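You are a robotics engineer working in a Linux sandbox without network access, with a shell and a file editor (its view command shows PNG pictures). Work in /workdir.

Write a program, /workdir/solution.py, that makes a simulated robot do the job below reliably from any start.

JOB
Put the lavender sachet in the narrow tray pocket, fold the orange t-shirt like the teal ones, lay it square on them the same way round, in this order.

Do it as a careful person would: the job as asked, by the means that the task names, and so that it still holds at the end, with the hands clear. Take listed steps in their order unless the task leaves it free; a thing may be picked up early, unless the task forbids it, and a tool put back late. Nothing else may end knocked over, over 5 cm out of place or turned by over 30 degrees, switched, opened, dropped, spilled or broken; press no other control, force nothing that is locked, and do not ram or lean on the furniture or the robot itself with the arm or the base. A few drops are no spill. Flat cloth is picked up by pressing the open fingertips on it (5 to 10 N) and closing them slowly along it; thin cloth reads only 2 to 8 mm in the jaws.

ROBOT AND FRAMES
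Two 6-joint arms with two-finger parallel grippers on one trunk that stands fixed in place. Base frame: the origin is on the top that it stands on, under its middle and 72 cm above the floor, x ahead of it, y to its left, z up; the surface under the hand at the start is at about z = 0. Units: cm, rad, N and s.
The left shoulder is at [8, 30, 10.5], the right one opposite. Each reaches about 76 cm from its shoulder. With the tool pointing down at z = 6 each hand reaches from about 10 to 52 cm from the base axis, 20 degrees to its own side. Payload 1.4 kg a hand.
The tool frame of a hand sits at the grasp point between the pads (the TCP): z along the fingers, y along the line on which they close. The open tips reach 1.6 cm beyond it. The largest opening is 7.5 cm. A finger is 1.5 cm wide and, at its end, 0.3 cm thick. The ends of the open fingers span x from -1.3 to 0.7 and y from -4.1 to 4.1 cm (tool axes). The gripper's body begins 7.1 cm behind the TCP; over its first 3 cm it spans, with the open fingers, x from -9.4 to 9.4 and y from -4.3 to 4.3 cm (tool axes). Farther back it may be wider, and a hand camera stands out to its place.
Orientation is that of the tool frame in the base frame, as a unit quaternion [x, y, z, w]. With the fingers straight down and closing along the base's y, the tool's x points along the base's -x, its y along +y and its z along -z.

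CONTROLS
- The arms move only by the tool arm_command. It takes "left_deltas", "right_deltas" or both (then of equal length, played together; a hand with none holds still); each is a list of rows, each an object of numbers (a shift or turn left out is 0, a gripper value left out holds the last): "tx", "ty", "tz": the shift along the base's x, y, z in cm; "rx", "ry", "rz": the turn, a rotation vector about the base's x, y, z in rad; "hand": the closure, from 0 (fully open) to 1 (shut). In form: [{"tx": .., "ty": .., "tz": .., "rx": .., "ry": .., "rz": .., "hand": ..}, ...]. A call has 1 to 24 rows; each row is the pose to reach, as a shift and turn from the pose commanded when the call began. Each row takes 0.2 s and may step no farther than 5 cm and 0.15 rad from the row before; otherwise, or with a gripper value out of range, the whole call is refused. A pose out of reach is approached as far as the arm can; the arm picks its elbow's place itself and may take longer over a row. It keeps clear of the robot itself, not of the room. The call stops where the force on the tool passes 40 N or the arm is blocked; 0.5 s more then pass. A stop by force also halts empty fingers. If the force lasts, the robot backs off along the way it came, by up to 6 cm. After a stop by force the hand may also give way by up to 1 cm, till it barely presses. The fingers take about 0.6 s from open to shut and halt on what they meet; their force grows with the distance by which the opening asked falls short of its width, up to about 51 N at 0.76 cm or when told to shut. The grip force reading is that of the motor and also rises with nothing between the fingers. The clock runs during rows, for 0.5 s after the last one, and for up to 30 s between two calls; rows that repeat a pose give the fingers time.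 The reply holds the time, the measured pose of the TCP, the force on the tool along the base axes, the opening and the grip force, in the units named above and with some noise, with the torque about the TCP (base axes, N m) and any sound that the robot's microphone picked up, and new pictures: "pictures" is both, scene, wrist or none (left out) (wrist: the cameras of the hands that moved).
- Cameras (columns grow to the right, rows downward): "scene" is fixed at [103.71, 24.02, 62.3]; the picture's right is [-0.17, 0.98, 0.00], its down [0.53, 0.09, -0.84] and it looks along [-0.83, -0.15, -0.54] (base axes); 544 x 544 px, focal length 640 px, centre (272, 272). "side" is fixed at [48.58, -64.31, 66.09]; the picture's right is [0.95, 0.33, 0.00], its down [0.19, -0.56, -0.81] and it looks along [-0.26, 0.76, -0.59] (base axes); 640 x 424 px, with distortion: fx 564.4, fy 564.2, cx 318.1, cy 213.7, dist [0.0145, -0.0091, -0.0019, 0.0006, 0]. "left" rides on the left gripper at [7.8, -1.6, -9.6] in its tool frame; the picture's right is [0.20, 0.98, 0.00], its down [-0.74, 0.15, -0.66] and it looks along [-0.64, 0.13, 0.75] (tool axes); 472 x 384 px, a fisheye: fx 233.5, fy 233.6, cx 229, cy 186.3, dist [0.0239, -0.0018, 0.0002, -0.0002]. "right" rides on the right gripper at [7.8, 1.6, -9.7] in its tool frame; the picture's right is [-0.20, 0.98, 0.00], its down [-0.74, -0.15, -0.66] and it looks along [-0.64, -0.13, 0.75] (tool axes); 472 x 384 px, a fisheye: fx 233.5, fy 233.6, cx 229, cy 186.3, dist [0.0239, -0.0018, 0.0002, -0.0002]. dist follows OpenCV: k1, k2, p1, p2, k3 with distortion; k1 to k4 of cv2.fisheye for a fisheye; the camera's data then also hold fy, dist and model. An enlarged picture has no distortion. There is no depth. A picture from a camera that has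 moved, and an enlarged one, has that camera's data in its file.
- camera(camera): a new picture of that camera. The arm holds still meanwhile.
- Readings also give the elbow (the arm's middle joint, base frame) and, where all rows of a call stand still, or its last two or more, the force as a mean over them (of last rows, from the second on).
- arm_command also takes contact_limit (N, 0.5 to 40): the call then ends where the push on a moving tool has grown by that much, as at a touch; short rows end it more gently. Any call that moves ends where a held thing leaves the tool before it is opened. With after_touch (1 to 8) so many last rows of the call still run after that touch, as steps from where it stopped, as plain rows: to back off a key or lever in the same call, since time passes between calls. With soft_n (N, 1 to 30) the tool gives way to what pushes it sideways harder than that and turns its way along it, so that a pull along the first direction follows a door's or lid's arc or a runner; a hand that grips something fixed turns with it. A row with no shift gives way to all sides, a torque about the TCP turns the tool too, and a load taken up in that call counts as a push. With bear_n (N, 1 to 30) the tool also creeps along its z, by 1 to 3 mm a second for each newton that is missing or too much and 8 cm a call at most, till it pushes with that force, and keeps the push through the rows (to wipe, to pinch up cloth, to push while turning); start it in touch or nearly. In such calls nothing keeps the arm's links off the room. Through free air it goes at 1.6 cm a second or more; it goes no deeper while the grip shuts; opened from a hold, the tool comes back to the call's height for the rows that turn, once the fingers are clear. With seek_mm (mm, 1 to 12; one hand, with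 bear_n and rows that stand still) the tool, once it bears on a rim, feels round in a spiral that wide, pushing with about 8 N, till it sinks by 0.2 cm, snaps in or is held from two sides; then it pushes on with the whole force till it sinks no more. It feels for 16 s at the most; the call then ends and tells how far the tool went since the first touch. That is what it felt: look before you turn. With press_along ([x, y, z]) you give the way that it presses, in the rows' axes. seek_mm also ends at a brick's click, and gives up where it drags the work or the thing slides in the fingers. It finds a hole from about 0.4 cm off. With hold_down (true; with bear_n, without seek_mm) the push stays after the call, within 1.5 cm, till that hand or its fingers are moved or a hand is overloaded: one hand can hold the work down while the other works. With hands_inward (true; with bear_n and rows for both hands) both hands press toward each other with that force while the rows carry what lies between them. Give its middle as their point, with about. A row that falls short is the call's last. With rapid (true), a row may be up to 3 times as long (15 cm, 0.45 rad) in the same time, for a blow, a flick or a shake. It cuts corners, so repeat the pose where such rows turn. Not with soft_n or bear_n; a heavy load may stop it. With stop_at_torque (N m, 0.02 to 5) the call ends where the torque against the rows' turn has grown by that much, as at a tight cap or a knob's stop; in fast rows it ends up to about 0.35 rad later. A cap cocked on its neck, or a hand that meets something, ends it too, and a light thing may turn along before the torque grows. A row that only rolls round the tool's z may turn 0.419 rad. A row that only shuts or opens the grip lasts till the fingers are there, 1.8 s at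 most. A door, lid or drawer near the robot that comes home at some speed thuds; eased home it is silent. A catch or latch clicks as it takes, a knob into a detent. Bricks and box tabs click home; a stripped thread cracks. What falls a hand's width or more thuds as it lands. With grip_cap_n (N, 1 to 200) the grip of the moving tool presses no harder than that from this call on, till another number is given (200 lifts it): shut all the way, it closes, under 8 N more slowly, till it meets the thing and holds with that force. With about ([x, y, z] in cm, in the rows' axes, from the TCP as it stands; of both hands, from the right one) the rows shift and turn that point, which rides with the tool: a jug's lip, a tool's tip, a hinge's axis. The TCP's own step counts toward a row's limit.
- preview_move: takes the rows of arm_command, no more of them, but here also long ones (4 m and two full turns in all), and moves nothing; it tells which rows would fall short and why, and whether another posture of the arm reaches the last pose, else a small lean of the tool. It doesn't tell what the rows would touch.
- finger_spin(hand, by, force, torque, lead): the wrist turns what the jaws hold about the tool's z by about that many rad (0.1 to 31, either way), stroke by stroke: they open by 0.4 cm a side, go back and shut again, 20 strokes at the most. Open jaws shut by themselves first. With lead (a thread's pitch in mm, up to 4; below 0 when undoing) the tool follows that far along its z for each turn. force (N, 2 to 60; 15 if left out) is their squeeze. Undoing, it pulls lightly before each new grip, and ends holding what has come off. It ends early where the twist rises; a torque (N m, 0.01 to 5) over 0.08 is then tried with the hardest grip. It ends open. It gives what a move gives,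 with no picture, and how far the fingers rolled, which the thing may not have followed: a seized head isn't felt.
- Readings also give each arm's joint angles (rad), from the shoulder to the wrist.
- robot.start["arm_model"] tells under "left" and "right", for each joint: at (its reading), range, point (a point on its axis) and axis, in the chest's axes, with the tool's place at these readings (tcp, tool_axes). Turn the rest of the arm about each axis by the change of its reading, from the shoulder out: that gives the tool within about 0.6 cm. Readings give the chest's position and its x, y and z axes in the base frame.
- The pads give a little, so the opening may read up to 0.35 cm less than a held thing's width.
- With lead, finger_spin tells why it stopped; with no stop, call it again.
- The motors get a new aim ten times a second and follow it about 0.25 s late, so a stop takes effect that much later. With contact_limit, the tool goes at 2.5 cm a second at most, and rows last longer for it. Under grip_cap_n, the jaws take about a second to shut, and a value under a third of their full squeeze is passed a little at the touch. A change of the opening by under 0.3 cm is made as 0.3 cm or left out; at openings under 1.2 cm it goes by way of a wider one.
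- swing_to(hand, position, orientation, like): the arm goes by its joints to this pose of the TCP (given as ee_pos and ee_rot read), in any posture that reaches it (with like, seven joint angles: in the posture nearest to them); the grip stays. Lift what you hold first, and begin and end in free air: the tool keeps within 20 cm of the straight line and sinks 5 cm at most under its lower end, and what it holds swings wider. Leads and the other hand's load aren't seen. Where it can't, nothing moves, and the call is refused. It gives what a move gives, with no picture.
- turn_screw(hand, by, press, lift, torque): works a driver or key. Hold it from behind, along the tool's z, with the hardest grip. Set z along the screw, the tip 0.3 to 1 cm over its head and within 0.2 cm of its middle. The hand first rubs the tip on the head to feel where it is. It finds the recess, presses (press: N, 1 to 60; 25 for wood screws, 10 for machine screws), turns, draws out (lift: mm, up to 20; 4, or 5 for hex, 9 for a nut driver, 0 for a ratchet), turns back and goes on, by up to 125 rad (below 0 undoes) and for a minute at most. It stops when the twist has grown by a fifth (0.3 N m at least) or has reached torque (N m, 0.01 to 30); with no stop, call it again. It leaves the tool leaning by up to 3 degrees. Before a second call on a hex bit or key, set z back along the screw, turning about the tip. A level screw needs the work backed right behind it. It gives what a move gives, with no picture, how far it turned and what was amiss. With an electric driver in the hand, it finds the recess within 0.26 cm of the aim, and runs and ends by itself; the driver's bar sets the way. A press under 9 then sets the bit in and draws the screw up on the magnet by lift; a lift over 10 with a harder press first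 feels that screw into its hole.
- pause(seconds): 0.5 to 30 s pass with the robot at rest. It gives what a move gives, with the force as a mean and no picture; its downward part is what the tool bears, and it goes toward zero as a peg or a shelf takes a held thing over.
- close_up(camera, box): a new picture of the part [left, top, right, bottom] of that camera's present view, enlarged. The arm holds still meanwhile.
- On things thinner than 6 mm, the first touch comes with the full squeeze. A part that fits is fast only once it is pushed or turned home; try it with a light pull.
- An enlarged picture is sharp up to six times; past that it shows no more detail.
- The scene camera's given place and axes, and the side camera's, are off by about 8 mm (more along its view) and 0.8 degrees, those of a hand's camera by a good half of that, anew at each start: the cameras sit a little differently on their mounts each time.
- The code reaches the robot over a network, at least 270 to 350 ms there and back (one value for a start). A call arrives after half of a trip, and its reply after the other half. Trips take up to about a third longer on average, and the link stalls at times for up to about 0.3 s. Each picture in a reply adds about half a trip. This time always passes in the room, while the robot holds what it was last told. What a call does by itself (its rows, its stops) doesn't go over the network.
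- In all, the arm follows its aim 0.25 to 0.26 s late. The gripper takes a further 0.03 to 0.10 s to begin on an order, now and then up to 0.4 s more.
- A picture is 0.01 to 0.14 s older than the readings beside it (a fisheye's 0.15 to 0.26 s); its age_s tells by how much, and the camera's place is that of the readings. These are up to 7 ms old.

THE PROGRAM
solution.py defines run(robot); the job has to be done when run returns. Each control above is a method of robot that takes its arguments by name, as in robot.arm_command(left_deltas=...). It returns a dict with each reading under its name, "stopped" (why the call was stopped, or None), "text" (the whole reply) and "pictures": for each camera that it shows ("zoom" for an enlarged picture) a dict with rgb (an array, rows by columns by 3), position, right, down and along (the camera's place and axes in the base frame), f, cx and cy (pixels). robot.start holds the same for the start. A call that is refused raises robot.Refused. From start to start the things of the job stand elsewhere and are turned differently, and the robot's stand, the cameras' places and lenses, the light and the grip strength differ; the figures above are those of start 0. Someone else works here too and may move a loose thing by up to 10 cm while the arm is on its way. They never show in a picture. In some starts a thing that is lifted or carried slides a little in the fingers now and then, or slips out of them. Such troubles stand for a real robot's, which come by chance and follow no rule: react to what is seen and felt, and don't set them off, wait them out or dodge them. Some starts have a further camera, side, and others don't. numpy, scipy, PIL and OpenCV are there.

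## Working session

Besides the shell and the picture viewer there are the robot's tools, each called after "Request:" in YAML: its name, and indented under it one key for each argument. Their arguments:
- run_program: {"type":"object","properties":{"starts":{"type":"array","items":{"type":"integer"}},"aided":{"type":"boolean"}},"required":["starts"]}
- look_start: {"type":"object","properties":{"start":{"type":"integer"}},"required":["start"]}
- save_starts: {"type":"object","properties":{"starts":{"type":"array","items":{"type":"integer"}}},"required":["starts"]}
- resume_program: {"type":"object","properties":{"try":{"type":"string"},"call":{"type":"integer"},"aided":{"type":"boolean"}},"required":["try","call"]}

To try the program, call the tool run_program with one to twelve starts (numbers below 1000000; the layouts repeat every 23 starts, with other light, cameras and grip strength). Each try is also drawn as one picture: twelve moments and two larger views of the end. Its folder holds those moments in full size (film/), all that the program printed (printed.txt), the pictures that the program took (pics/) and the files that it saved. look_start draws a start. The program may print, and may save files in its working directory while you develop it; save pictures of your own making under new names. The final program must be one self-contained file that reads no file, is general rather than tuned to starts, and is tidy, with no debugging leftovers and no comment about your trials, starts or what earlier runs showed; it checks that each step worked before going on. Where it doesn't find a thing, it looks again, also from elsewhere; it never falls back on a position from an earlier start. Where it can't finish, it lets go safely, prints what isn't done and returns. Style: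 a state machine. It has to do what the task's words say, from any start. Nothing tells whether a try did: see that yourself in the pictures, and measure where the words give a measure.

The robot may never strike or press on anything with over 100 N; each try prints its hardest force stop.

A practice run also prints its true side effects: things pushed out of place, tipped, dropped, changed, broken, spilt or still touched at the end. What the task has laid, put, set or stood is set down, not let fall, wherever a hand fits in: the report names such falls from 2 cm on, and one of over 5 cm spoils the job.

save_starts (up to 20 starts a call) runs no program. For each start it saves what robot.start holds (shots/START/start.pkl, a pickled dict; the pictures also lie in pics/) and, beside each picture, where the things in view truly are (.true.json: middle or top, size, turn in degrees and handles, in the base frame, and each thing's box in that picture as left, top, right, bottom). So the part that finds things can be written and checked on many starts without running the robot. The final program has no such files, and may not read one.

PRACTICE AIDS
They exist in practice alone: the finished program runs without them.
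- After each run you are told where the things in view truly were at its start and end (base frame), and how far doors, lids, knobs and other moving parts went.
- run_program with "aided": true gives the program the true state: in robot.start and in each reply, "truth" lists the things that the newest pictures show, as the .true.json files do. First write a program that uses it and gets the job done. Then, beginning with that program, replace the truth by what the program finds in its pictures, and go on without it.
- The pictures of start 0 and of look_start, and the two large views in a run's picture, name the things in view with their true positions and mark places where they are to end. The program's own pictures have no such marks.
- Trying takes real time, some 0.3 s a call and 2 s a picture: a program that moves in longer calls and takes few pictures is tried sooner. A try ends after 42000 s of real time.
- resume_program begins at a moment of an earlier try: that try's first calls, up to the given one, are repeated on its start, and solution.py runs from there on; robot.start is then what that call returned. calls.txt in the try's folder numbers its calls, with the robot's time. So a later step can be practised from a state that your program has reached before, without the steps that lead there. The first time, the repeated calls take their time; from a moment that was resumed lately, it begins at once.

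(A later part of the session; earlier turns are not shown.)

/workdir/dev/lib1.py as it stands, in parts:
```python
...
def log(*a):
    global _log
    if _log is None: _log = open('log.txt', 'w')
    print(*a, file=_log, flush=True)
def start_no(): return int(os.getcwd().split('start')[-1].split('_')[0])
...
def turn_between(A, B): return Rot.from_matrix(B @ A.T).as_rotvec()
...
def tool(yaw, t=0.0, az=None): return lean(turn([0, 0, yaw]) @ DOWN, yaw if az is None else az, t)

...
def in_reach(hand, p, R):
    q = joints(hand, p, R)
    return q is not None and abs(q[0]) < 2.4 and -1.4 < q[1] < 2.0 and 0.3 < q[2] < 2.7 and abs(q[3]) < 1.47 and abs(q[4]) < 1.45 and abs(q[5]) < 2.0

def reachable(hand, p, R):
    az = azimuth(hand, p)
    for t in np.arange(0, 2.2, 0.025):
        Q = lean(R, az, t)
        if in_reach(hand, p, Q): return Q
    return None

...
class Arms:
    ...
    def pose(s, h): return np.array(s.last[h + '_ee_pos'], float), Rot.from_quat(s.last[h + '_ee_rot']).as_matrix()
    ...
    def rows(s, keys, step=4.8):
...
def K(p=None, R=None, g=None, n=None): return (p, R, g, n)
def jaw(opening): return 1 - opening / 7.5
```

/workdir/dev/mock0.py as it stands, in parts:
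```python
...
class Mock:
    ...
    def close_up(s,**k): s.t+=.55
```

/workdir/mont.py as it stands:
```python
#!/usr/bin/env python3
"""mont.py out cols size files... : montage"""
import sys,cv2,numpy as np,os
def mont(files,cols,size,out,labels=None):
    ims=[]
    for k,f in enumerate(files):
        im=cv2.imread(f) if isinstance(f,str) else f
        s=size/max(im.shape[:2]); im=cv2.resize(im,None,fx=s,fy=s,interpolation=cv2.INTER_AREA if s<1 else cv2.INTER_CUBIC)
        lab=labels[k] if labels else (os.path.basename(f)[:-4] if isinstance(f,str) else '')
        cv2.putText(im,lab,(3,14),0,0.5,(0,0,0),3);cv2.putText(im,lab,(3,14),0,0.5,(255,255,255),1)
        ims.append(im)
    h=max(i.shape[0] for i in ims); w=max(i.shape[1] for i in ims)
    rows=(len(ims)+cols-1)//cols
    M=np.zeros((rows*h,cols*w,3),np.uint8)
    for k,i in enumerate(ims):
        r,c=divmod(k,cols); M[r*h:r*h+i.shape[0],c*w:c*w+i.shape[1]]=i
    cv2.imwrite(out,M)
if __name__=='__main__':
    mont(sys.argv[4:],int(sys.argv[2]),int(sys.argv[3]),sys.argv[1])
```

```bash
cd /workdir && cat dev/e008.py; cat dev/mock0.py; cat /tmp/t.py
```

```text
def P(xy, z): return np.array([xy[0], xy[1], z], float)

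def pinch(A, spec, opening=4.0, z=0.7, top=9, pictures=None):
    keys = {}; out = {}
    for h, (xy, closing) in spec.items():
        g = grasp_turn(h, xy, closing)
        if g is None: raise Trouble(f'no grasp {h} {xy}')
        R, yaw, t = g; out[h] = (np.array(xy[:2]), R, yaw)
        log('pinch', h, np.round(xy, 1), 'closing', round(math.degrees(closing)), 'yaw', round(math.degrees(yaw)), 'lean', t)
        keys[h] = [K(P(xy, top), R, jaw(opening))]
    A.run(keys, pictures='wrist')
    r = A.run({h: [K(P(xy, z + 2.8), R), K(P(xy, z + 0.2), R, n=3), K(P(xy, z + 0.1), R), K(P(xy, z - 0.2), R, 1, 5), K(P(xy, z), R, n=2)] for h, (xy, R, yaw) in out.items()}, pictures=pictures)
    for h in out:
        if r[h + '_grip_width'] < 0.08: log('EMPTY', h)
    return out

def release(h, A, opening=3.0):
    return [K(None, None, None, 1)]

def run(robot):
    try: job(robot)
    except Trouble as e: log('TROUBLE', e); print('trouble', e)

def job(robot):
    A = Arms(robot); n = start_no()
    order = [0, 1, 3, 4, 5, 6, 8, 10, 11, 12, 14, 20]; v = order.index(n)
    half, grab = (('hem', 'fold'), ('collar', 'fold'), ('collar', 'open'))[v % 3]
    f = (9.0, 10.0)[(v // 3) % 2]; hem_first = v >= 6
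    log('variant', half, grab, f, hem_first)
    T = robot.start['truth']
    tray = [t for t in T if t['name'] == 'laundry tray'][0]
    pile = max((t for t in T if 'teal' in t['name']), key=lambda t: t['centre'][2])
    yc = float(np.clip(tray['centre'][1] - 12 - 24.5, -17, 3))
    def both(x, w, z, R=None, **k): return {h: K([x, yc + SIDE[h] * w / 2, z], tool(azimuth(h, [x, yc + SIDE[h] * w / 2])) if R is None else R[h], **k) for h in HANDS}
    def go(*ks, **kw):
        r = A.run({h: [k[h] for k in ks] for h in ks[0]}, **kw)
        if r['stopped']: raise Trouble(r['stopped'])
        return r
    def zoom(tag):
        s = A.shirt(tag); p = A.last['pictures']['scene']
        c = np.array(s['corners'] + s['own_corners']) - p['position']; zz = c @ p['along']
        u = p['cx'] + p['f'] * (c @ p['right']) / zz; w = p['cy'] + p['f'] * (c @ p['down']) / zz
        robot.close_up(camera='scene', box=[int(max(0, u.min() - 35)), int(max(0, w.min() - 35)), int(min(543, u.max() + 35)), int(min(543, w.max() + 35))])
        return s
    def let_go(hands, tag, park=True):
        ps = {h: A.cmd[h][0] for h in hands}
        ks = [{h: K(ps[h] + [0, 0, 0.1], None, jaw(2.6), 2) for h in hands}, {h: K(ps[h] + [0, 0, 0.4], None, None, 2) for h in hands}, {h: K(ps[h] + [0, 0, 7], None, None, 2) for h in hands}]
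        if park: ks.append({h: K([25, yc + SIDE[h] * 22, 20], tool(azimuth(h, [25, yc + SIDE[h] * 22]) * 0.3)) for h in hands})
        go(*ks, pictures='both' if park else None)
        return zoom(tag) if park else A.shirt(tag)
    # sleeves
    s = A.shirt('start'); c = np.array(s['centre']); oc = np.array(s['own_corners'])
    d = unit(c[:2] - oc[2, :2])
    g = pinch(A, {'left': (oc[2, :2] + 1.6 * d, angle(d) + (math.pi / 2 if v % 2 else 0))}, top=13)
    go({'left': K(P(g['left'][0], 6), n=2)}, {'left': K([32, yc + 10, 18], tool(-0.6))}, {'left': K([33, yc + 15, 30], tool(-0.5))}, pictures='scene')
    s = zoom('one'); c = np.array(s['centre']); oc = np.array(s['own_corners']); d = unit(c[:2] - oc[3, :2])
    g = pinch(A, {'right': (oc[3, :2] + 1.5 * d, angle(d) + (math.pi / 2 if v % 2 else 0))})
    go({'left': K(n=2), 'right': K(P(g['right'][0], 6))}, both(28, 34, 32), both(23, 42, 40), pictures='scene'); A.shirt('hang')
    go(both(29, 42, 29), both(42, 42, 14), both(54, 42, 3.5))
    s = let_go(HANDS, 'spread')
    # hem
    oc = np.array(s['own_corners']); hem = {'left': oc[1, :2], 'right': oc[0, :2]}
    a = unit(hem['left'] - hem['right']); u = np.array([a[1], -a[0]])
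    g = pinch(A, {h: (hem[h] + 1.3 * u - SIDE[h] * 1.3 * a, angle(a) - SIDE[h] * 0.4) for h in HANDS})
    w = 28.5; xh = max(15.5, 6 + math.sqrt(max(0, 13.5 ** 2 - (yc - w / 2 + 30) ** 2)))
    Rend = {h: grasp_turn(h, [xh, yc + SIDE[h] * w / 2], math.pi / 2 - SIDE[h] * 0.2, 3)[0] for h in HANDS}
    go({h: K(P(g[h][0] + 2 * u, 7), n=2) for h in HANDS}, both(42, w, 30), both(56, w, 50), both(58, w, 50, n=2), pictures='scene'); A.shirt('hemhang')
    go(both(xh + 38, w, 41), both(xh + 18, w, 19), both(xh + 6, w, 7, Rend), both(xh, w, 3.0, Rend))
    def flap(spec, ends, height, endz=3.0):
        ks = []
        for k in range(1, 7):
            t = k * math.pi / 6
            ks.append({h: K(P(spec[h] + (ends[h] - spec[h]) * (1 - math.cos(t)) / 2, 1.8 + (endz - 1.8) * k / 6 + height[h] * math.sin(t))) for h in spec})
        go(*ks, step=3.0)
    if hem_first:
        A.shirt('laid'); st = {h: A.cmd[h][0][:2] for h in HANDS}; dd = w / 2 - f
        flap(st, {h: st[h] - [0, SIDE[h] * 2 * dd] for h in HANDS}, {h: 0.7 * dd for h in HANDS})
        s = let_go(HANDS, 'hemfold'); mid = np.array([xh, yc]); u = unit(np.array(s['neck'][:2]) - mid); a = np.array([-u[1], u[0]])
    else:
        s = let_go(HANDS, 'flat'); oc = np.array(s['own_corners']); mid = (oc[0, :2] + oc[1, :2]) / 2
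        u = unit(np.array(s['neck'][:2]) - mid); a = np.array([-u[1], u[0]])
    def mirror(p, h): return p - 2 * ((p - mid) @ a - SIDE[h] * f) * a
    oc = np.array(s['own_corners']); tip = {'left': oc[2, :2], 'right': oc[3, :2]}
    todo = [h for h in HANDS if SIDE[h] * ((tip[h] - mid) @ a) > f + 2]
    if todo:
        g = pinch(A, {h: (tip[h] - SIDE[h] * 1.5 * a, angle(a)) for h in todo})
        for h in todo:
            p = g[h][0]; e = mirror(p, h)
            flap({h: p}, {h: e}, {h: 0.35 * np.linalg.norm(e - p)}, 3.3)
            s = let_go([h], 'sleeve' + h)
    if not hem_first:
        oc = np.array(s['own_corners']); hem = {'left': oc[1, :2], 'right': oc[0, :2]}
        g = pinch(A, {h: (hem[h] + 1.5 * u - SIDE[h] * 1.2 * a, angle(a)) for h in HANDS})
        st = {h: g[h][0] for h in HANDS}; en = {h: mirror(st[h], h) for h in HANDS}
        flap(st, en, {h: 0.35 * np.linalg.norm(en[h] - st[h]) for h in HANDS})
        s = let_go(HANDS, 'hemfold')
    # half fold
    q = np.array(s['corners'])[:, :2]; al = (q - mid) @ u; lo = np.sort(al)[:2].mean(); hi = max(np.sort(al)[2:].mean(), (np.array(s['neck'][:2]) - mid) @ u)
    L = hi - lo; log('strip', lo, hi, L)
    if half == 'hem': a0, a1 = lo + 1.6, lo + 2 * (L - 22.3) - 1.6
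    else: a0, a1 = hi - 3.0, hi - 2 * 22.3 + 3.0
    g = pinch(A, {h: (mid + a0 * u + SIDE[h] * (f - 1.6) * a, angle(a)) for h in HANDS}, opening=4.5)
    st = {h: g[h][0] for h in HANDS}; en = {h: st[h] + (a1 - a0) * u for h in HANDS}; ks = []
    for k in range(1, 9):
        t = k * math.pi / 8
        ks.append({h: K(P(st[h] + (en[h] - st[h]) * (1 - math.cos(t)) / 2, 1.8 + 2.5 * k / 8 + 0.36 * abs(a1 - a0) * math.sin(t)), tool(angle(u) - (SIDE[h] * 0.5 if half == 'collar' else 0.0)) if k > 1 else None) for h in HANDS})
    go(*ks, step=3.5)
    s = let_go(HANDS, 'half')
    # transfer
    q = np.array(s['corners'])[:, :2]; o = np.argsort((q - mid) @ u); near, far = q[o[:2]].mean(0), q[o[2:]].mean(0); u = unit(far - near); Lp = np.linalg.norm(far - near)
    at_near = (half == 'hem') or grab == 'open'
    p = near + 1.8 * u if at_near else far - 1.8 * u
    g = pinch(A, {'left': (p, angle(u))}, opening=5.5, z=0.6, pictures='wrist')
    _, R, yaw = g['left']; pu = np.array([math.cos(math.radians(pile['yaw'] - 90)), math.sin(math.radians(pile['yaw'] - 90))]); pc = np.array(pile['centre'][:2])
    R2 = tool(yaw + angle(pu) - angle(u)); inw = u if at_near else -u
    L_ = lambda *a, **k: {'left': K(*a, **k)}
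    sgn = 1 if grab == 'fold' else -1
    land = pc - sgn * Lp / 2 * pu; end = pc + sgn * (Lp / 2 - 1.8) * pu; top = pile['foot_top_z'][1]
    go(L_(P(p + inw * 2, 8), R, n=3), L_(P(p + inw * 10, 22), R), L_(P(p + inw * 12, top + Lp + 4), R), L_(P(land + sgn * 6 * pu, top + Lp + 4), R2), step=3.5, pictures='scene'); A.shirt('carry')
    go(L_(P(land + sgn * 2 * pu, top + Lp + 2), R2, n=3), L_(P(land + sgn * 3 * pu, top + Lp - 2), R2), L_(P(land + sgn * 13 * pu, top + 12), R2), L_(P(end, top + 3.5), R2), step=2.5, pictures='scene')
    ps = A.cmd['left'][0]
    go(L_(ps + [0, 0, 0.1], None, jaw(4), 3), L_(ps + [0, 0, 0.5], n=2), L_(ps + [0, 0, 8]), L_([25, yc + 10, 25], tool(-0.5)), pictures='both')
    s = zoom('end'); log('PILE', json.dumps([t for t in A.last['truth'] if 'teal' in t['name']]))
"""Kinematic stand-in for the robot: checks row limits and reach; shirt truth is scripted."""
import sys,pickle,json,os,numpy as np
from scipy.spatial.transform import Rotation as Rot
class Mock:
    class Refused(Exception): pass
    def __init__(s,n,mod):
        s.start=pickle.load(open(f'/workdir/shots/{n}/start.pkl','rb')); s.start['truth']=json.load(open(f'/workdir/shots/{n}/pics/000_scene.true.json'))['things']
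        s.m=mod; s.t=0; s.cmd={h:(np.array(s.start[h+'_ee_pos']),Rot.from_quat(s.start[h+'_ee_rot'])) for h in ('left','right')}
    def arm_command(s,pictures=None,**k):
        r={'stopped':None,'text':'','pictures':s.start['pictures'],'truth':s.start['truth']}
        for h in s.cmd:
            rows=k.get(h+'_deltas')
            if rows:
                assert len(rows)<=24; n=len(rows); p0,R0=s.cmd[h]; pp,RR=p0,R0
                for i,w in enumerate(rows):
                    p=p0+[w['tx'],w['ty'],w['tz']]; R=Rot.from_rotvec([w['rx'],w['ry'],w['rz']])*R0
                    assert np.linalg.norm(p-pp)<=5 and (R*RR.inv()).magnitude()<=.15
                    if not s.m.in_reach(h,p,R.as_matrix()): print('  reach',h,p.round(1),round(s.t,1))
                    elif p[2]<15 and not s.m.clear_of_base(h,p,R.as_matrix()): print('  base',h,p.round(1),round(s.t,1))
                    pp,RR=p,R
                s.cmd[h]=(pp,RR)
            r.update({h+'_ee_pos':s.cmd[h][0].round(2).tolist(),h+'_ee_rot':s.cmd[h][1].as_quat(),h+'_force':[0,0,0],h+'_grip_width':.3})
        s.t+=n*.2+.9; r['time_s']=s.t; return r
    def close_up(s,**k): s.t+=.55
import sys,os,time; sys.path[:0]=['/workdir','/workdir/dev']
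import solution as S, numpy as np
from mock0 import Mock
os.chdir('/tmp')
for n in [0,1,3,4,5,6,8,10,11,12,14,20]:
    S.start_no=lambda:n; m=Mock(n,S)
    T=m.start['truth']; yc=float(np.clip([t for t in T if t['name']=='laundry tray'][0]['centre'][1]-36.5,-17,3)); x=max(14,5+np.sqrt(max(0,13.5**2-(yc+15.75)**2)))
    def shirt(s,tag=''):
        t=dict([t for t in T if 'orange' in t['name']][0])
        if tag=='one': t.update(own_corners=[[0,0,0]]*3+[[27,yc-3,0]],centre=[35,yc+6,5])
        elif tag=='spread': t.update(own_corners=[[27,yc-15,0],[27,yc+15,0],[50,20,0],[50,-20,0]])
        elif tag!='start':
            L=22 if tag=='half' else 42; x0=x+(20 if tag=='half' and [0,1,3,4,5,6,8,10,11,12,14,20].index(n)%3==0 else 0)
            t.update(own_corners=[[x,yc-15.5,0],[x,yc+15.5,0],[x+32,yc+22,0],[x+32,yc-22,0]],neck=[x+42,yc,0],corners=[[x0,yc-9,0],[x0,yc+9,0],[x0+L,yc+9,0],[x0+L,yc-9,0]])
        return t
    S.Arms.shirt=shirt; t=time.time(); S.run(m); print(n,yc,'sim',round(m.t),'cpu',round(time.time()-t,1))
```

```bash
cd /workdir && ls runs/006_start0 runs/006_start0/pics runs/006_start0/film; python3 /tmp/t.py
```

```text
runs/006_start0:
calls.txt
film
film.png
pics
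printed.txt
solution.py

runs/006_start0/film:
00_0s.png
01_6s.png
02_6s.png
03_9s.png
04_15s.png
05_19s.png
06_19s.png
07_22s.png
08_26s.png
09_30s.png
10_30s.png
11_31s.png

runs/006_start0/pics:
000_left.json
000_left.png
000_right.json
000_right.png
000_scene.json
000_scene.png
000_side.json
000_side.png
001_left.json
001_left.png
003_scene.json
003_scene.png
004_right.json
004_right.png
006_scene.json
006_scene.png
009_scene.json
009_scene.png
010_scene.json
010_scene.png
011_scene.json
011_scene.png
  base right [ 18.8 -20.8   5. ] 36.4
  base right [ 18.1 -22.7  12.5] 40.7
  base right [ 20.7 -24.7  14.5] 64.8
0 -6.5 sim 111 cpu 0.2
trouble no smooth way
1 -0.7000000000000028 sim 96 cpu 0.5
  base right [ 17.9 -22.4  12.5] 40.5
  base right [ 20.5 -24.4  14.5] 64.6
  base left [21.2 29.3  8.3] 102.2
  base left [21.2 29.3  8.3] 106.3
  base left [21.2 29.3  8.4] 106.3
  base left [21.2 29.3  8.4] 106.3
  base left [21.2 29.3  8.6] 106.3
  base left [21.2 29.3  8.8] 106.3
  base left [21.2 29.3 12.5] 106.3
3 -6.199999999999999 sim 111 cpu 0.2
  base right [ 17.9 -22.3  12.5] 40.5
  base right [ 20.5 -24.3  14.5] 64.2
trouble left cannot reach [21.50548256 29.78590453 28.8       ]
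4 -6.100000000000001 sim 101 cpu 0.2
  base right [ 21.4 -24.6   5. ] 36.2
  base right [ 20.6 -27.1  13.3] 40.5
  base right [ 21.9 -28.5  14.5] 64.5
  base right [ 20.4 -26.5  11.8] 64.5
  base right [ 17.8 -18.7   4.3] 81.4
  base right [ 17.8 -18.7   4.4] 86.5
  base right [ 17.8 -18.7   4.4] 86.5
  base right [ 17.8 -18.7   4.6] 86.5
  base right [ 17.8 -18.7   4.7] 86.5
  base right [ 17.8 -18.7   8. ] 86.5
  base right [ 17.8 -18.7  11.3] 86.5
  base right [ 19.2 -21.4  13. ] 86.5
  base right [ 20.7 -24.1  14.8] 86.5
5 -10.3 sim 111 cpu 0.2
  base right [ 18.6 -20.6   5. ] 35.6
  base right [ 18.  -22.5  12.5] 39.9
  base right [ 20.6 -24.5  14.5] 63.6
  base left [22.2 30.  10. ] 100.6
  base left [20.8 30.   8.3] 100.6
  base left [20.8 30.   8.3] 104.7
  base left [20.8 30.   8.4] 104.7
  base left [20.8 30.   8.4] 104.7
  base left [20.8 30.   8.6] 104.7
  base left [20.8 30.   8.8] 104.7
  base left [20.8 30.  12.5] 104.7
6 -6.300000000000001 sim 109 cpu 0.2
  base right [ 18.7 -20.6   5. ] 40.4
trouble left cannot reach [21.30548256 29.48590453 28.8       ]
8 -6.399999999999999 sim 97 cpu 0.1
  base right [ 21.7 -25.6   5. ] 35.6
  base right [ 19.5 -21.6  13. ] 77.6
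  base right [ 20.9 -24.5  14.8] 77.6
10 -11.3 sim 102 cpu 0.2
  base right [ 19.1 -21.1   5. ] 36.4
  base left [21.7 29.6 10. ] 93.6
  base left [20.3 29.7  8.3] 93.6
  base left [20.3 29.7  8.3] 97.7
  base left [20.3 29.7  8.4] 97.7
  base left [20.3 29.7  8.4] 97.7
  base left [20.3 29.7  8.6] 97.7
  base left [20.3 29.7  8.8] 97.7
  base left [20.3 29.7 12.5] 97.7
11 -6.800000000000001 sim 102 cpu 0.2
12 3.0 sim 101 cpu 0.2
trouble left cannot reach [19.70137074 35.24292834 28.8       ]
14 -0.7999999999999972 sim 96 cpu 0.2
20 3.0 sim 101 cpu 0.2
```

View /workdir/start0/pics/000_scene.png

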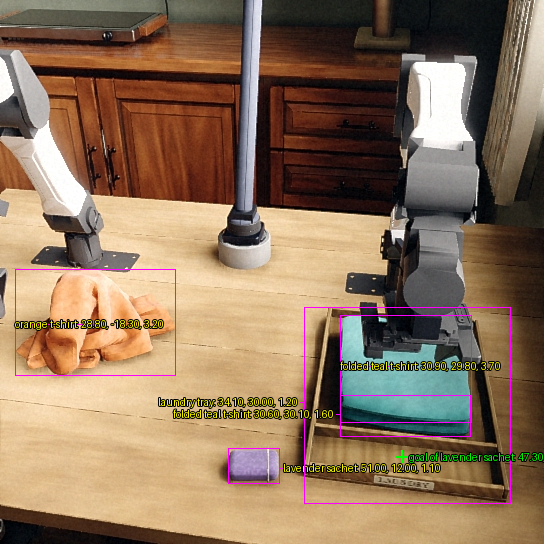

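```bash
cd /workdir && python3 - <<'E'
import json,pickle,numpy as np
for n in range(23):
    T=json.load(open(f'shots/{n}/pics/000_scene.true.json'))['things']
    g=lambda s:[t for t in T if s in t['name']]
    tr=g('tray')[0]; p=max(g('teal'),key=lambda t:t['centre'][2]); sa=g('sachet'); o=g('orange')
    print(n,'tray',tr['centre'][:2],tr['yaw'],'pile',p['centre'],p['yaw'],'sachet',sa[0]['centre'] if sa else None,sa[0].get('yaw') if sa else None,'shirt',o[0]['centre'] if o else None)
T=json.load(open('shots/0/pics/000_scene.true.json'))
print(json.dumps(T)[:2500])
s=pickle.load(open('shots/0/start.pkl','rb')); print([j['range'] for j in s['arm_model']['left']['joints']] if 'joints' in s['arm_model']['left'] else s['arm_model']['left'])
E
```

```text
Traceback (most recent call last):
  File "<stdin>", line 6, in <module>
KeyError: 'centre'
```

```bash
cd /workdir && python3 - <<'E'
import json,pickle,numpy as np
T=json.load(open('shots/0/pics/000_scene.true.json'))
print(json.dumps(T)[:2500])
for n in range(23):
    T=json.load(open(f'shots/{n}/pics/000_scene.true.json'))['things']
    g=lambda s:[t for t in T if s in t['name'] and 'centre' in t]
    tr=g('laundry tray')[0]; p=max(g('teal'),key=lambda t:t['centre'][2]); sa=g('sachet'); o=g('orange')
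    print(n,'tray',tr['centre'][:2],tr['yaw'],'pile',p['centre'],p['yaw'],'sachet',sa[0]['centre'] if sa else None,sa[0].get('yaw') if sa else None,'shirt',o[0]['centre'] if o else None)
s=pickle.load(open('shots/0/start.pkl','rb')); print(str(s['arm_model']['left'])[:1200])
E
```

```text
{"time_s": 0.0, "things": [{"name": "lavender sachet", "centre": [51.0, 12.0, 1.1], "size": [6.2, 4.0, 2.2], "yaw": 100.0, "tilt": 0, "foot_top_z": [0.0, 2.2], "box": [228, 448, 279, 483]}, {"name": "narrow tray pocket", "top": [47.3, 30.2, 0.6], "size": [22.4, 5.8], "yaw": 91.0}, {"name": "orange t-shirt", "centre": [28.8, -18.3, 3.2], "corners": [[19.5, -12.7, 0.2], [34.7, -29.0, 0.3], [38.2, -24.5, 0.4], [25.4, -6.0, 0.8]], "top_z": 11.1, "own_corners": [[36.7, -18.8, 0.1], [29.4, -18.7, 0.1], [25.1, -7.9, 0.1], [33.3, -26.6, 0.1]], "lies_open": 0.21, "neck": [20.7, -15.1, 0.5], "box": [15, 269, 175, 375]}, {"name": "folded teal t-shirt", "centre": [30.9, 29.8, 3.7], "size": [18.9, 22.9, 2.1], "yaw": 91.0, "tilt": 0, "foot_top_z": [2.7, 4.8], "box": [340, 315, 471, 422]}, {"name": "laundry tray", "centre": [34.1, 30.0, 1.2], "size": [24.0, 33.6, 2.4], "yaw": 91.0, "tilt": 0, "foot_top_z": [0.0, 2.4], "box": [304, 307, 510, 503]}, {"name": "folded teal t-shirt", "centre": [30.6, 30.1, 1.6], "size": [18.9, 22.9, 2.1], "yaw": 90.0, "tilt": 0, "foot_top_z": [0.4, 2.8], "box": [340, 395, 470, 436]}]}
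0 tray [34.1, 30.0] 91.0 pile [30.9, 29.8, 3.7] 91.0 sachet [51.0, 12.0, 1.1] 100.0 shirt [28.8, -18.3, 3.2]
1 tray [31.4, 35.8] 84.0 pile [28.3, 35.9, 3.7] 84.0 sachet [50.2, 17.1, 1.1] 96.0 shirt [34.2, -14.9, 3.2]
2 tray [34.3, 20.9] 92.0 pile [31.2, 20.6, 3.7] 92.0 sachet [51.3, 0.7, 1.1] 85.0 shirt [36.3, -31.3, 3.2]
3 tray [33.5, 30.3] 94.0 pile [30.4, 29.9, 3.7] 94.0 sachet [48.7, 11.8, 1.1] 84.0 shirt [37.5, -20.8, 3.2]
4 tray [33.6, 30.4] 91.0 pile [30.5, 30.1, 3.7] 92.0 sachet [48.6, 10.5, 1.1] 80.0 shirt [31.5, -18.8, 3.2]
5 tray [36.5, 26.2] 87.0 pile [33.4, 26.1, 3.7] 88.0 sachet [53.4, 8.0, 1.1] 92.0 shirt [36.6, -24.0, 3.2]
6 tray [33.1, 30.2] 89.0 pile [30.0, 30.0, 3.7] 90.0 sachet [50.8, 12.0, 1.1] 87.0 shirt [30.8, -14.8, 3.2]
7 tray [34.3, 20.9] 89.0 pile [31.2, 20.8, 3.7] 89.0 sachet [48.4, 1.8, 1.1] 126.0 shirt [31.1, -24.9, 3.2]
8 tray [33.4, 30.1] 92.0 pile [30.3, 29.8, 3.7] 92.0 sachet [49.2, 10.2, 1.1] 106.0 shirt [35.1, -21.3, 3.2]
9 tray [34.0, 19.0] 90.0 pile [30.9, 18.8, 3.7] 90.0 sachet [50.7, 0.3, 1.1] 107.0 shirt [28.9, -26.2, 3.2]
10 tray [36.6, 25.2] 87.0 pile [33.5, 25.1, 3.7] 88.0 sachet [53.1, 7.5, 1.1] 98.0 shirt [32.9, -22.5, 3.2]
11 tray [32.7, 29.7] 89.0 pile [29.5, 29.5, 3.7] 89.0 sachet [51.2, 10.9, 1.1] 106.0 shirt [39.3, -13.7, 3.2]
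12 tray [31.9, 40.8] 90.0 pile [28.7, 40.6, 3.7] 90.0 sachet [52.0, 20.3, 1.1] 111.0 shirt [38.5, -10.6, 3.2]
13 tray [29.0, 39.0] 90.0 pile [25.9, 38.8, 3.7] 90.0 sachet [45.9, 20.6, 1.1] 111.0 shirt [35.0, -5.0, 3.2]
14 tray [31.9, 35.7] 91.0 pile [28.7, 35.4, 3.7] 91.0 sachet [48.5, 13.9, 1.1] 78.0 shirt [34.5, -16.4, 3.2]
15 tray [28.8, 45.1] 89.0 pile [25.6, 44.9, 3.7] 90.0 sachet [45.1, 24.4, 1.1] 85.0 shirt [35.1, -3.1, 3.2]
16 tray [39.0, 24.0] 90.0 pile [35.9, 23.8, 3.7] 90.0 sachet [53.4, 6.6, 1.1] 94.0 shirt [32.4, -23.5, 3.2]
17 tray [31.9, 39.8] 87.0 pile [28.8, 39.7, 3.7] 88.0 sachet [51.4, 21.4, 1.1] 90.0 shirt [36.8, -9.8, 3.2]
18 tray [29.5, 25.4] 94.0 pile [26.4, 25.0, 3.7] 94.0 sachet [45.3, 6.3, 1.1] 111.0 shirt [27.0, -21.6, 3.2]
19 tray [33.8, 41.1] 92.0 pile [30.7, 40.7, 3.7] 93.0 sachet [52.1, 20.6, 1.1] 96.0 shirt [38.6, -5.7, 3.2]
20 tray [32.1, 40.2] 87.0 pile [28.9, 40.2, 3.7] 88.0 sachet [50.1, 20.9, 1.1] 99.0 shirt [35.1, -10.7, 3.2]
21 tray [34.0, 19.0] 90.0 pile [30.9, 18.8, 3.7] 90.0 sachet [48.2, -0.9, 1.1] 100.0 shirt [29.0, -26.8, 3.2]
22 tray [32.0, 20.7] 95.0 pile [28.9, 20.2, 3.7] 95.0 sachet [50.1, 0.7, 1.1] 96.0 shirt [37.5, -30.7, 3.2]
{'at': [0.00803, 0.43179, 0.0, 1.30743, 1.42244, 1.56364, 0.00873], 'range': [[-2.58309, 3.01942], [-1.53589, 2.05949], [0.0, 0.0], [0.03491, 3.05433], [-1.53589, 1.53589], [0.03491, 3.10669], [-2.05949, 2.05949]], 'point': [[6.0, 30.0, -4.09], [8.0, 29.98, 0.0], [8.0, 29.98, 0.0], [19.05, 29.89, 23.98], [44.21, 29.69, 25.79], [48.01, 29.66, 18.31], [43.99, 29.67, 14.86]], 'axis': [[0.0, 0.0, -1.0], [0.0081, 1.0, 0.0], [0.0, 0.0, 0.0], [0.0081, 1.0, 0.0], [0.0081, 1.0, 0.0], [0.9998, -0.0081, -0.0202], [0.0202, 0.007, 0.9998]], 'slides': [False, False, False, False, False, False, False], 'tcp': [39.32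, 29.57, 1.85], 'tool_axes': [[-0.9998, -0.0006, 0.0202], [-0.0007, 1.0, -0.007], [-0.0202, -0.007, -0.9998]]}
```

```bash
cd /workdir && cat runs/007_start0/solution.py | tail -40; python3 mont.py /tmp/m.png 6 300 $(for i in $(seq 0 23); do echo shots/$i/pics/000_scene.png; done)
```

```text
    return A.run(keys, pictures=pictures)

def start_no():
    import os
    return int(os.getcwd().split('start')[-1].split('_')[0])
def run(robot):
    import pickle
    A=Arms(robot); rec=[]; rng=np.random.default_rng(start_no())
    def rows(h,poses):
        p0,R0=A.cmd[h]; out=[]
        for p,R in poses:
            v=Rot.from_matrix(R@R0.T).as_rotvec(); d=p-p0
            out.append({k:float(x) for k,x in zip(('tx','ty','tz','rx','ry','rz'),(*d,*v))})
        return out
    def ask(poses):
        try: t=robot.preview_move(**{h+'_deltas':rows(h,ps) for h,ps in poses.items()})['text']
        except robot.Refused as e: t='refused '+str(e)
        rec.append((poses,t))
    if start_no()==0:
      for z in (2,8,20,35,45):
        for az in (0.0,0.9):
          for rel in (-1.8,-1.2,-0.6,0,0.6,1.2,1.8):
            if z>10 and abs(rel)>0.7 and az: continue
            ps=[]
            for r in np.linspace(28,5,24):
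                p=np.array([6+r*math.cos(az),-30+r*math.sin(az),z]); R=least_tilt('right',p,az+rel)
                if R is None: break
                ps.append((p,R))
            if ps: ask({'right':ps})
    else:
      for k in range(90):
        x=rng.uniform(15,55); yc=rng.uniform(-15,5); z=rng.choice([2,2,10,20,45]); 
        if z==45: x=max(x,25)
        yl=rng.choice([0,0,-0.7,0.7,-1.57]); yr=-rng.choice([0,0,-0.7,0.7,-1.57])
        P={h:[] for h in HANDS}
        for w in np.linspace(29,6,24):
            for h,sg,yw in (('left',1,yl),('right',-1,yr)):
                p=np.array([x,yc+sg*w/2,z]); P[h].append((p,least_tilt(h,p,yw)))
        if all(R is not None for h in HANDS for p,R in P[h]): ask(P)
    pickle.dump(rec,open('probe.pkl','wb'))
```

View /tmp/m.png

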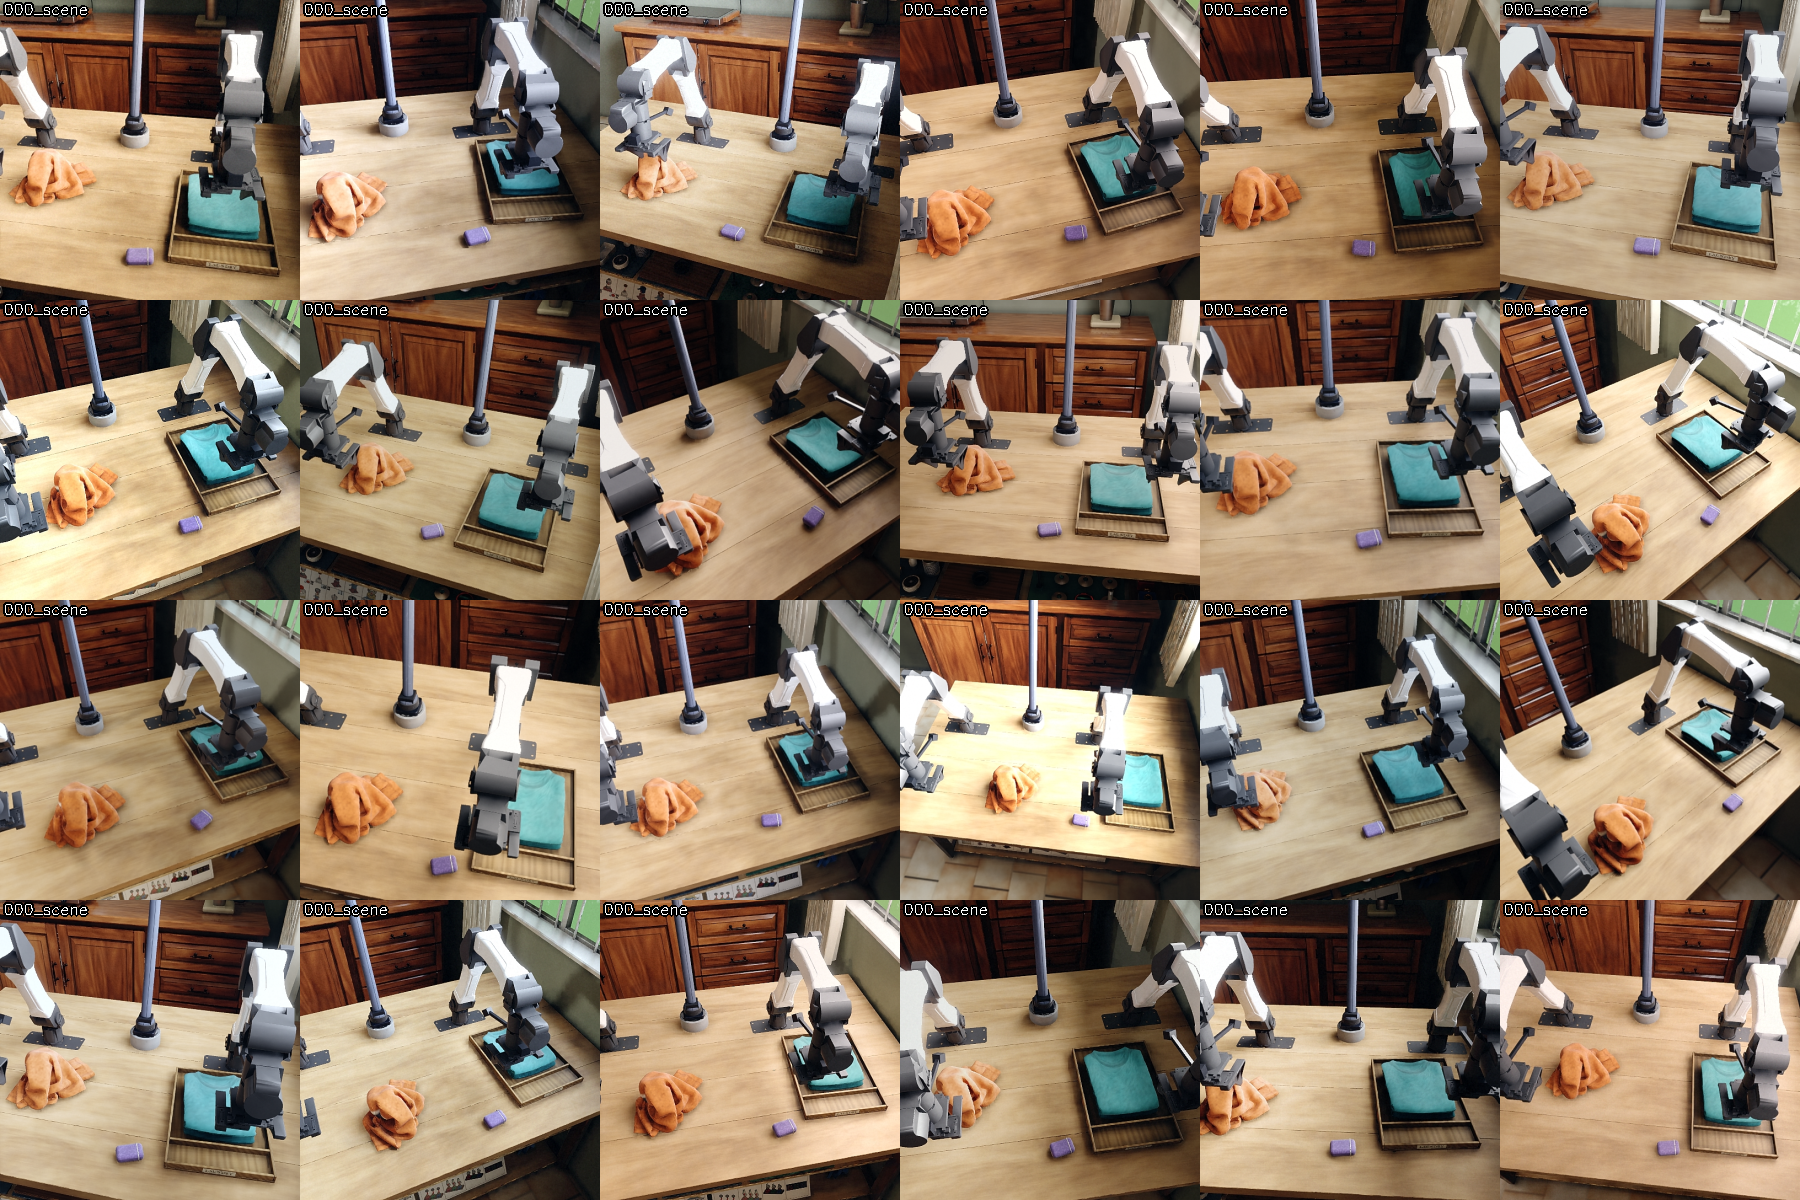

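```bash
cd /workdir && cat > dev/e009.py <<'E'
def P(xy, z): return np.array([xy[0], xy[1], z], float)
def run(robot):
    import pickle
    log('wall', time.time())
    A = Arms(robot); n = start_no(); T = robot.start['truth']; cam = robot.start['pictures']['scene']
    get = lambda name, T=T: [t for t in T if t['name'] == name][0]
    sa = get('lavender sachet'); tray = get('laundry tray'); sh = get('orange t-shirt'); po = get('narrow tray pocket')
    def zoom(p, r=7):
        c = np.asarray(p) - cam['position']; z = c @ cam['along']; u = cam['cx'] + cam['f'] * (c @ cam['right']) / z; v = cam['cy'] + cam['f'] * (c @ cam['down']) / z; m = r * cam['f'] / z
        try: robot.close_up(camera='scene', box=[int(max(0, u - m)), int(max(0, v - m)), int(min(543, u + m)), int(min(543, v + m))])
        except robot.Refused as e: log('refused', e)
    yc = tray['centre'][1] - 36.5; rec = []
    A.run({'left': [K([30, 30, 22], tool(0), 1)], 'right': [K([36, -30, 20], tool(0), 1)]})
    for h, xy in (('left', (24, yc + 14)), ('left', (40, yc + 13)), ('right', (52, yc + 6)), ('right', (51, yc - 10))):
        R = reachable(h, P(xy, 1), tool(0))
        A.run({h: [K(P(xy, 18 if h == 'right' else 12), R), K(P(xy, 4), R), K(P(xy, 1.2), R, n=3), K(n=1)]}, pictures='both')
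        rec.append((h, A.pose(h))); zoom(P(xy, 1))
        A.run({h: [K(P(xy, 18 if h == 'right' else 12))]})
    A.run({'right': [K([28, -35, 25], tool(0))]})
    sa = get('lavender sachet', robot.camera(camera='scene')['truth'])
    yaw = math.radians(sa['yaw']); yaw = yaw - math.pi
    xy = sa['centre'][:2]; R = reachable('left', P(xy, 1), tool(yaw))
    A.run({'left': [K(P(xy, 10), R, 0)]}, pictures='both')
    A.run({'left': [K(P(xy, 2.4), R, 0, 3), K(n=1)]}, pictures='both')
    A.run({'left': [K(g=1)]}, grip_cap_n=12, pictures='both'); zoom(P(xy, 1))
    R2 = reachable('left', P(po['top'], 3), tool(math.radians(po['yaw']) - math.pi))
    A.run({'left': [K(P(xy, 8)), K(P(po['top'], 7), R2), K(P(po['top'], 5.6), R2, n=2)]}, pictures='both'); zoom(P(po['top'], 3), 14)
    A.run({'left': [K(P(po['top'], 2.9), R2, n=4), K(n=1)]}, pictures='both'); zoom(P(po['top'], 3), 14)
    A.run({'left': [K(g=jaw(4.9)), K(n=1), K(P(po['top'], 9), n=3), K([28, 8, 22], tool(-0.5))]}, grip_cap_n=200, pictures='both'); zoom(P(tray['centre'], 3), 24)
    pickle.dump(rec, open('touch.pkl', 'wb'))
    if n == 0:
        A.run({'left': [K([35, 30, 14], tool(0))]})
        for z in (7, 10):
          for t in (0, -0.25, -0.5):
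            for rel in (-1.57, -1.0, -0.6, 0, 0.6, 1.0, 1.57):
                p0, R0 = A.cmd['left']; rows = []; rs = []
                for r in np.linspace(20, 8.5, 24):
                    p = np.array([6 + r, 30, z]); R = tool(rel, t, 0.0)
                    rows.append(dict(zip(('tx', 'ty', 'tz', 'rx', 'ry', 'rz'), map(float, (*(p - p0), *turn_between(R0, R)))))); rs.append(in_reach('left', p, R))
                log('probe', z, t, rel, ''.join('1' if x else '0' for x in rs), robot.preview_move(left_deltas=rows)['text'][:260].replace('\n', ' | '))
    log('wall', time.time())
E
cat dev/lib1.py dev/e009.py > solution.py
```

```text
(no output)
```

Request:
run_program:
  starts: [0,8,15]
  aided: true

```text
start 0: the program ran to its end; ended at 67 s after 68 calls; force stops 0; side effects: none; picture: runs/008_start0/film.png
truly, at the start (base frame, cm): lavender sachet middle [51.0, 12.0, 1.1], turned 100.0 degrees; narrow tray pocket top [47.3, 30.2, 0.6], turned 91.0 degrees; orange t-shirt middle [28.8, -18.3, 3.2], its own corners (two of the hem, then the upper outer ends) [[36.7, -18.8, 0.1], [29.4, -18.7, 0.1], [25.1, -7.9, 0.1], [33.3, -26.6, 0.1]], the middle of its top edge [20.7, -15.1, 0.5], 21% lying open; folded teal t-shirt middle [30.9, 29.8, 3.7], turned 91.0 degrees; laundry tray middle [34.1, 30.0, 1.2], turned 91.0 degrees; folded teal t-shirt middle [30.6, 30.1, 1.6], turned 90.0 degrees
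truly, at the end (base frame, cm): lavender sachet middle [47.1, 30.2, 1.7], turned 94.0 degrees; narrow tray pocket top [47.3, 30.2, 0.6], turned 91.0 degrees; orange t-shirt middle [28.8, -18.3, 3.2], its own corners (two of the hem, then the upper outer ends) [[36.7, -18.8, 0.1], [29.4, -18.7, 0.1], [25.1, -7.9, 0.1], [33.3, -26.6, 0.1]], the middle of its top edge [20.7, -15.1, 0.5], 21% lying open; folded teal t-shirt middle [30.9, 29.8, 3.7], turned 91.0 degrees; folded teal t-shirt middle [30.6, 30.1, 1.6], turned 90.0 degrees; laundry tray middle [34.1, 30.0, 1.2], turned 91.0 degrees

start 8: the program ran to its end; ended at 46 s after 25 calls; force stops 0; side effects: none; picture: runs/008_start8/film.png
truly, at the start (base frame, cm): lavender sachet middle [49.2, 10.2, 1.1], turned 106.0 degrees; narrow tray pocket top [46.7, 30.5, 0.6], turned 92.0 degrees; orange t-shirt middle [35.1, -21.3, 3.2], its own corners (two of the hem, then the upper outer ends) [[43.0, -21.9, 0.1], [35.7, -21.7, 0.1], [31.5, -10.8, 0.1], [39.4, -29.7, 0.1]], the middle of its top edge [27.1, -17.9, 0.5], 20% lying open; folded teal t-shirt middle [30.3, 29.8, 3.7], turned 92.0 degrees; laundry tray middle [33.4, 30.1, 1.2], turned 92.0 degrees; folded teal t-shirt middle [29.8, 30.1, 1.6], turned 91.0 degrees
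truly, at the end (base frame, cm): lavender sachet middle [46.5, 30.4, 1.7], turned 93.0 degrees; narrow tray pocket top [46.6, 30.5, 0.6], turned 92.0 degrees; orange t-shirt middle [35.1, -21.3, 3.2], its own corners (two of the hem, then the upper outer ends) [[43.0, -21.9, 0.1], [35.7, -21.7, 0.1], [31.5, -10.8, 0.1], [39.4, -29.7, 0.1]], the middle of its top edge [27.1, -17.9, 0.5], 20% lying open; folded teal t-shirt middle [30.3, 29.8, 3.7], turned 92.0 degrees; folded teal t-shirt middle [29.8, 30.1, 1.6], turned 91.0 degrees; laundry tray middle [33.4, 30.1, 1.2], turned 92.0 degrees

start 15: the program ran to its end; ended at 48 s after 25 calls; force stops 0; side effects: none; picture: runs/008_start15/film.png
truly, at the start (base frame, cm): lavender sachet middle [45.1, 24.4, 1.1], turned 85.0 degrees; narrow tray pocket top [42.0, 44.9, 0.6], turned 89.0 degrees; orange t-shirt middle [35.1, -3.1, 3.2], its own corners (two of the hem, then the upper outer ends) [[42.8, -1.0, 0.1], [35.8, -3.3, 0.1], [28.3, 5.6, 0.1], [42.0, -9.5, 0.1]], the middle of its top edge [26.4, -2.5, 0.5], 21% lying open; laundry tray middle [28.8, 45.1, 1.2], turned 89.0 degrees; folded teal t-shirt middle [25.6, 44.9, 3.7], turned 90.0 degrees; folded teal t-shirt middle [25.4, 45.4, 1.6], turned 89.0 degrees
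truly, at the end (base frame, cm): lavender sachet middle [41.9, 44.3, 1.7], turned 89.0 degrees; narrow tray pocket top [42.0, 44.9, 0.6], turned 89.0 degrees; orange t-shirt middle [35.1, -3.1, 3.2], its own corners (two of the hem, then the upper outer ends) [[42.8, -1.0, 0.1], [35.8, -3.3, 0.1], [28.3, 5.6, 0.1], [42.0, -9.5, 0.1]], the middle of its top edge [26.4, -2.5, 0.5], 21% lying open; folded teal t-shirt middle [25.6, 44.9, 3.7], turned 90.0 degrees; folded teal t-shirt middle [25.4, 45.4, 1.6], turned 89.0 degrees; laundry tray middle [28.8, 45.1, 1.2], turned 89.0 degrees
```

Request:
run_program:
  starts: [11,21,7]
  aided: true

```text
start 11: the program ran to its end; ended at 45 s after 25 calls; force stops 0; side effects: none; picture: runs/009_start11/film.png
truly, at the start (base frame, cm): lavender sachet middle [51.2, 10.9, 1.1], turned 106.0 degrees; narrow tray pocket top [45.9, 29.4, 0.6], turned 89.0 degrees; orange t-shirt middle [39.3, -13.7, 3.2], its own corners (two of the hem, then the upper outer ends) [[47.2, -13.0, 0.1], [40.0, -14.1, 0.1], [34.0, -4.1, 0.1], [45.2, -21.2, 0.1]], the middle of its top edge [30.9, -11.8, 0.5], 20% lying open; folded teal t-shirt middle [29.5, 29.5, 3.7], turned 89.0 degrees; laundry tray middle [32.7, 29.7, 1.2], turned 89.0 degrees; folded teal t-shirt middle [29.3, 30.0, 1.6], turned 88.0 degrees
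truly, at the end (base frame, cm): lavender sachet middle [45.7, 29.1, 1.7], turned 92.0 degrees; narrow tray pocket top [45.9, 29.4, 0.6], turned 89.0 degrees; orange t-shirt middle [39.3, -13.7, 3.2], its own corners (two of the hem, then the upper outer ends) [[47.2, -13.0, 0.1], [40.0, -14.1, 0.1], [34.0, -4.1, 0.1], [45.2, -21.2, 0.1]], the middle of its top edge [30.9, -11.8, 0.5], 20% lying open; folded teal t-shirt middle [29.5, 29.5, 3.7], turned 89.0 degrees; folded teal t-shirt middle [29.3, 30.0, 1.6], turned 88.0 degrees; laundry tray middle [32.6, 29.7, 1.2], turned 89.0 degrees

start 21: the program ran to its end; ended at 48 s after 25 calls; force stops 0; side effects: none; picture: runs/009_start21/film.png
truly, at the start (base frame, cm): lavender sachet middle [48.2, -0.9, 1.1], turned 100.0 degrees; narrow tray pocket top [47.3, 19.0, 0.6], turned 90.0 degrees; orange t-shirt middle [29.0, -26.8, 3.2], its own corners (two of the hem, then the upper outer ends) [[36.7, -25.0, 0.1], [29.7, -27.0, 0.1], [22.4, -17.9, 0.1], [35.7, -33.4, 0.1]], the middle of its top edge [20.3, -25.9, 0.5], 21% lying open; folded teal t-shirt middle [30.9, 18.8, 3.7], turned 90.0 degrees; laundry tray middle [34.0, 19.0, 1.2], turned 90.0 degrees; folded teal t-shirt middle [30.6, 19.2, 1.6], turned 89.0 degrees
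truly, at the end (base frame, cm): lavender sachet middle [47.0, 19.1, 1.7], turned 88.0 degrees; narrow tray pocket top [47.2, 19.0, 0.6], turned 90.0 degrees; orange t-shirt middle [29.0, -26.8, 3.2], its own corners (two of the hem, then the upper outer ends) [[36.7, -25.0, 0.1], [29.7, -27.0, 0.1], [22.4, -17.9, 0.1], [35.7, -33.4, 0.1]], the middle of its top edge [20.3, -25.9, 0.5], 21% lying open; folded teal t-shirt middle [30.9, 18.8, 3.7], turned 90.0 degrees; folded teal t-shirt middle [30.6, 19.2, 1.6], turned 89.0 degrees; laundry tray middle [34.0, 19.0, 1.2], turned 90.0 degrees

start 7: the program ran to its end; ended at 48 s after 25 calls; force stops 1, the hardest at 40 N; side effects: none; picture: runs/009_start7/film.png
truly, at the start (base frame, cm): lavender sachet middle [48.4, 1.8, 1.1], turned 126.0 degrees; narrow tray pocket top [47.5, 20.7, 0.6], turned 89.0 degrees; orange t-shirt middle [31.1, -24.9, 3.2], its own corners (two of the hem, then the upper outer ends) [[38.8, -22.9, 0.1], [31.8, -25.1, 0.1], [24.3, -16.2, 0.1], [38.0, -31.3, 0.1]], the middle of its top edge [22.4, -24.3, 0.5], 20% lying open; folded teal t-shirt middle [31.2, 20.8, 3.7], turned 89.0 degrees; laundry tray middle [34.3, 20.9, 1.2], turned 89.0 degrees; folded teal t-shirt middle [30.9, 21.3, 1.6], turned 88.0 degrees
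truly, at the end (base frame, cm): lavender sachet middle [47.2, 20.7, 1.7], turned 87.0 degrees; narrow tray pocket top [47.4, 20.7, 0.6], turned 89.0 degrees; orange t-shirt middle [31.1, -24.9, 3.2], its own corners (two of the hem, then the upper outer ends) [[38.8, -22.9, 0.1], [31.8, -25.1, 0.1], [24.3, -16.2, 0.1], [38.0, -31.3, 0.1]], the middle of its top edge [22.4, -24.3, 0.5], 20% lying open; folded teal t-shirt middle [31.1, 20.8, 3.7], turned 89.0 degrees; folded teal t-shirt middle [30.8, 21.3, 1.6], turned 88.0 degrees; laundry tray middle [34.2, 20.9, 1.2], turned 89.0 degrees
```

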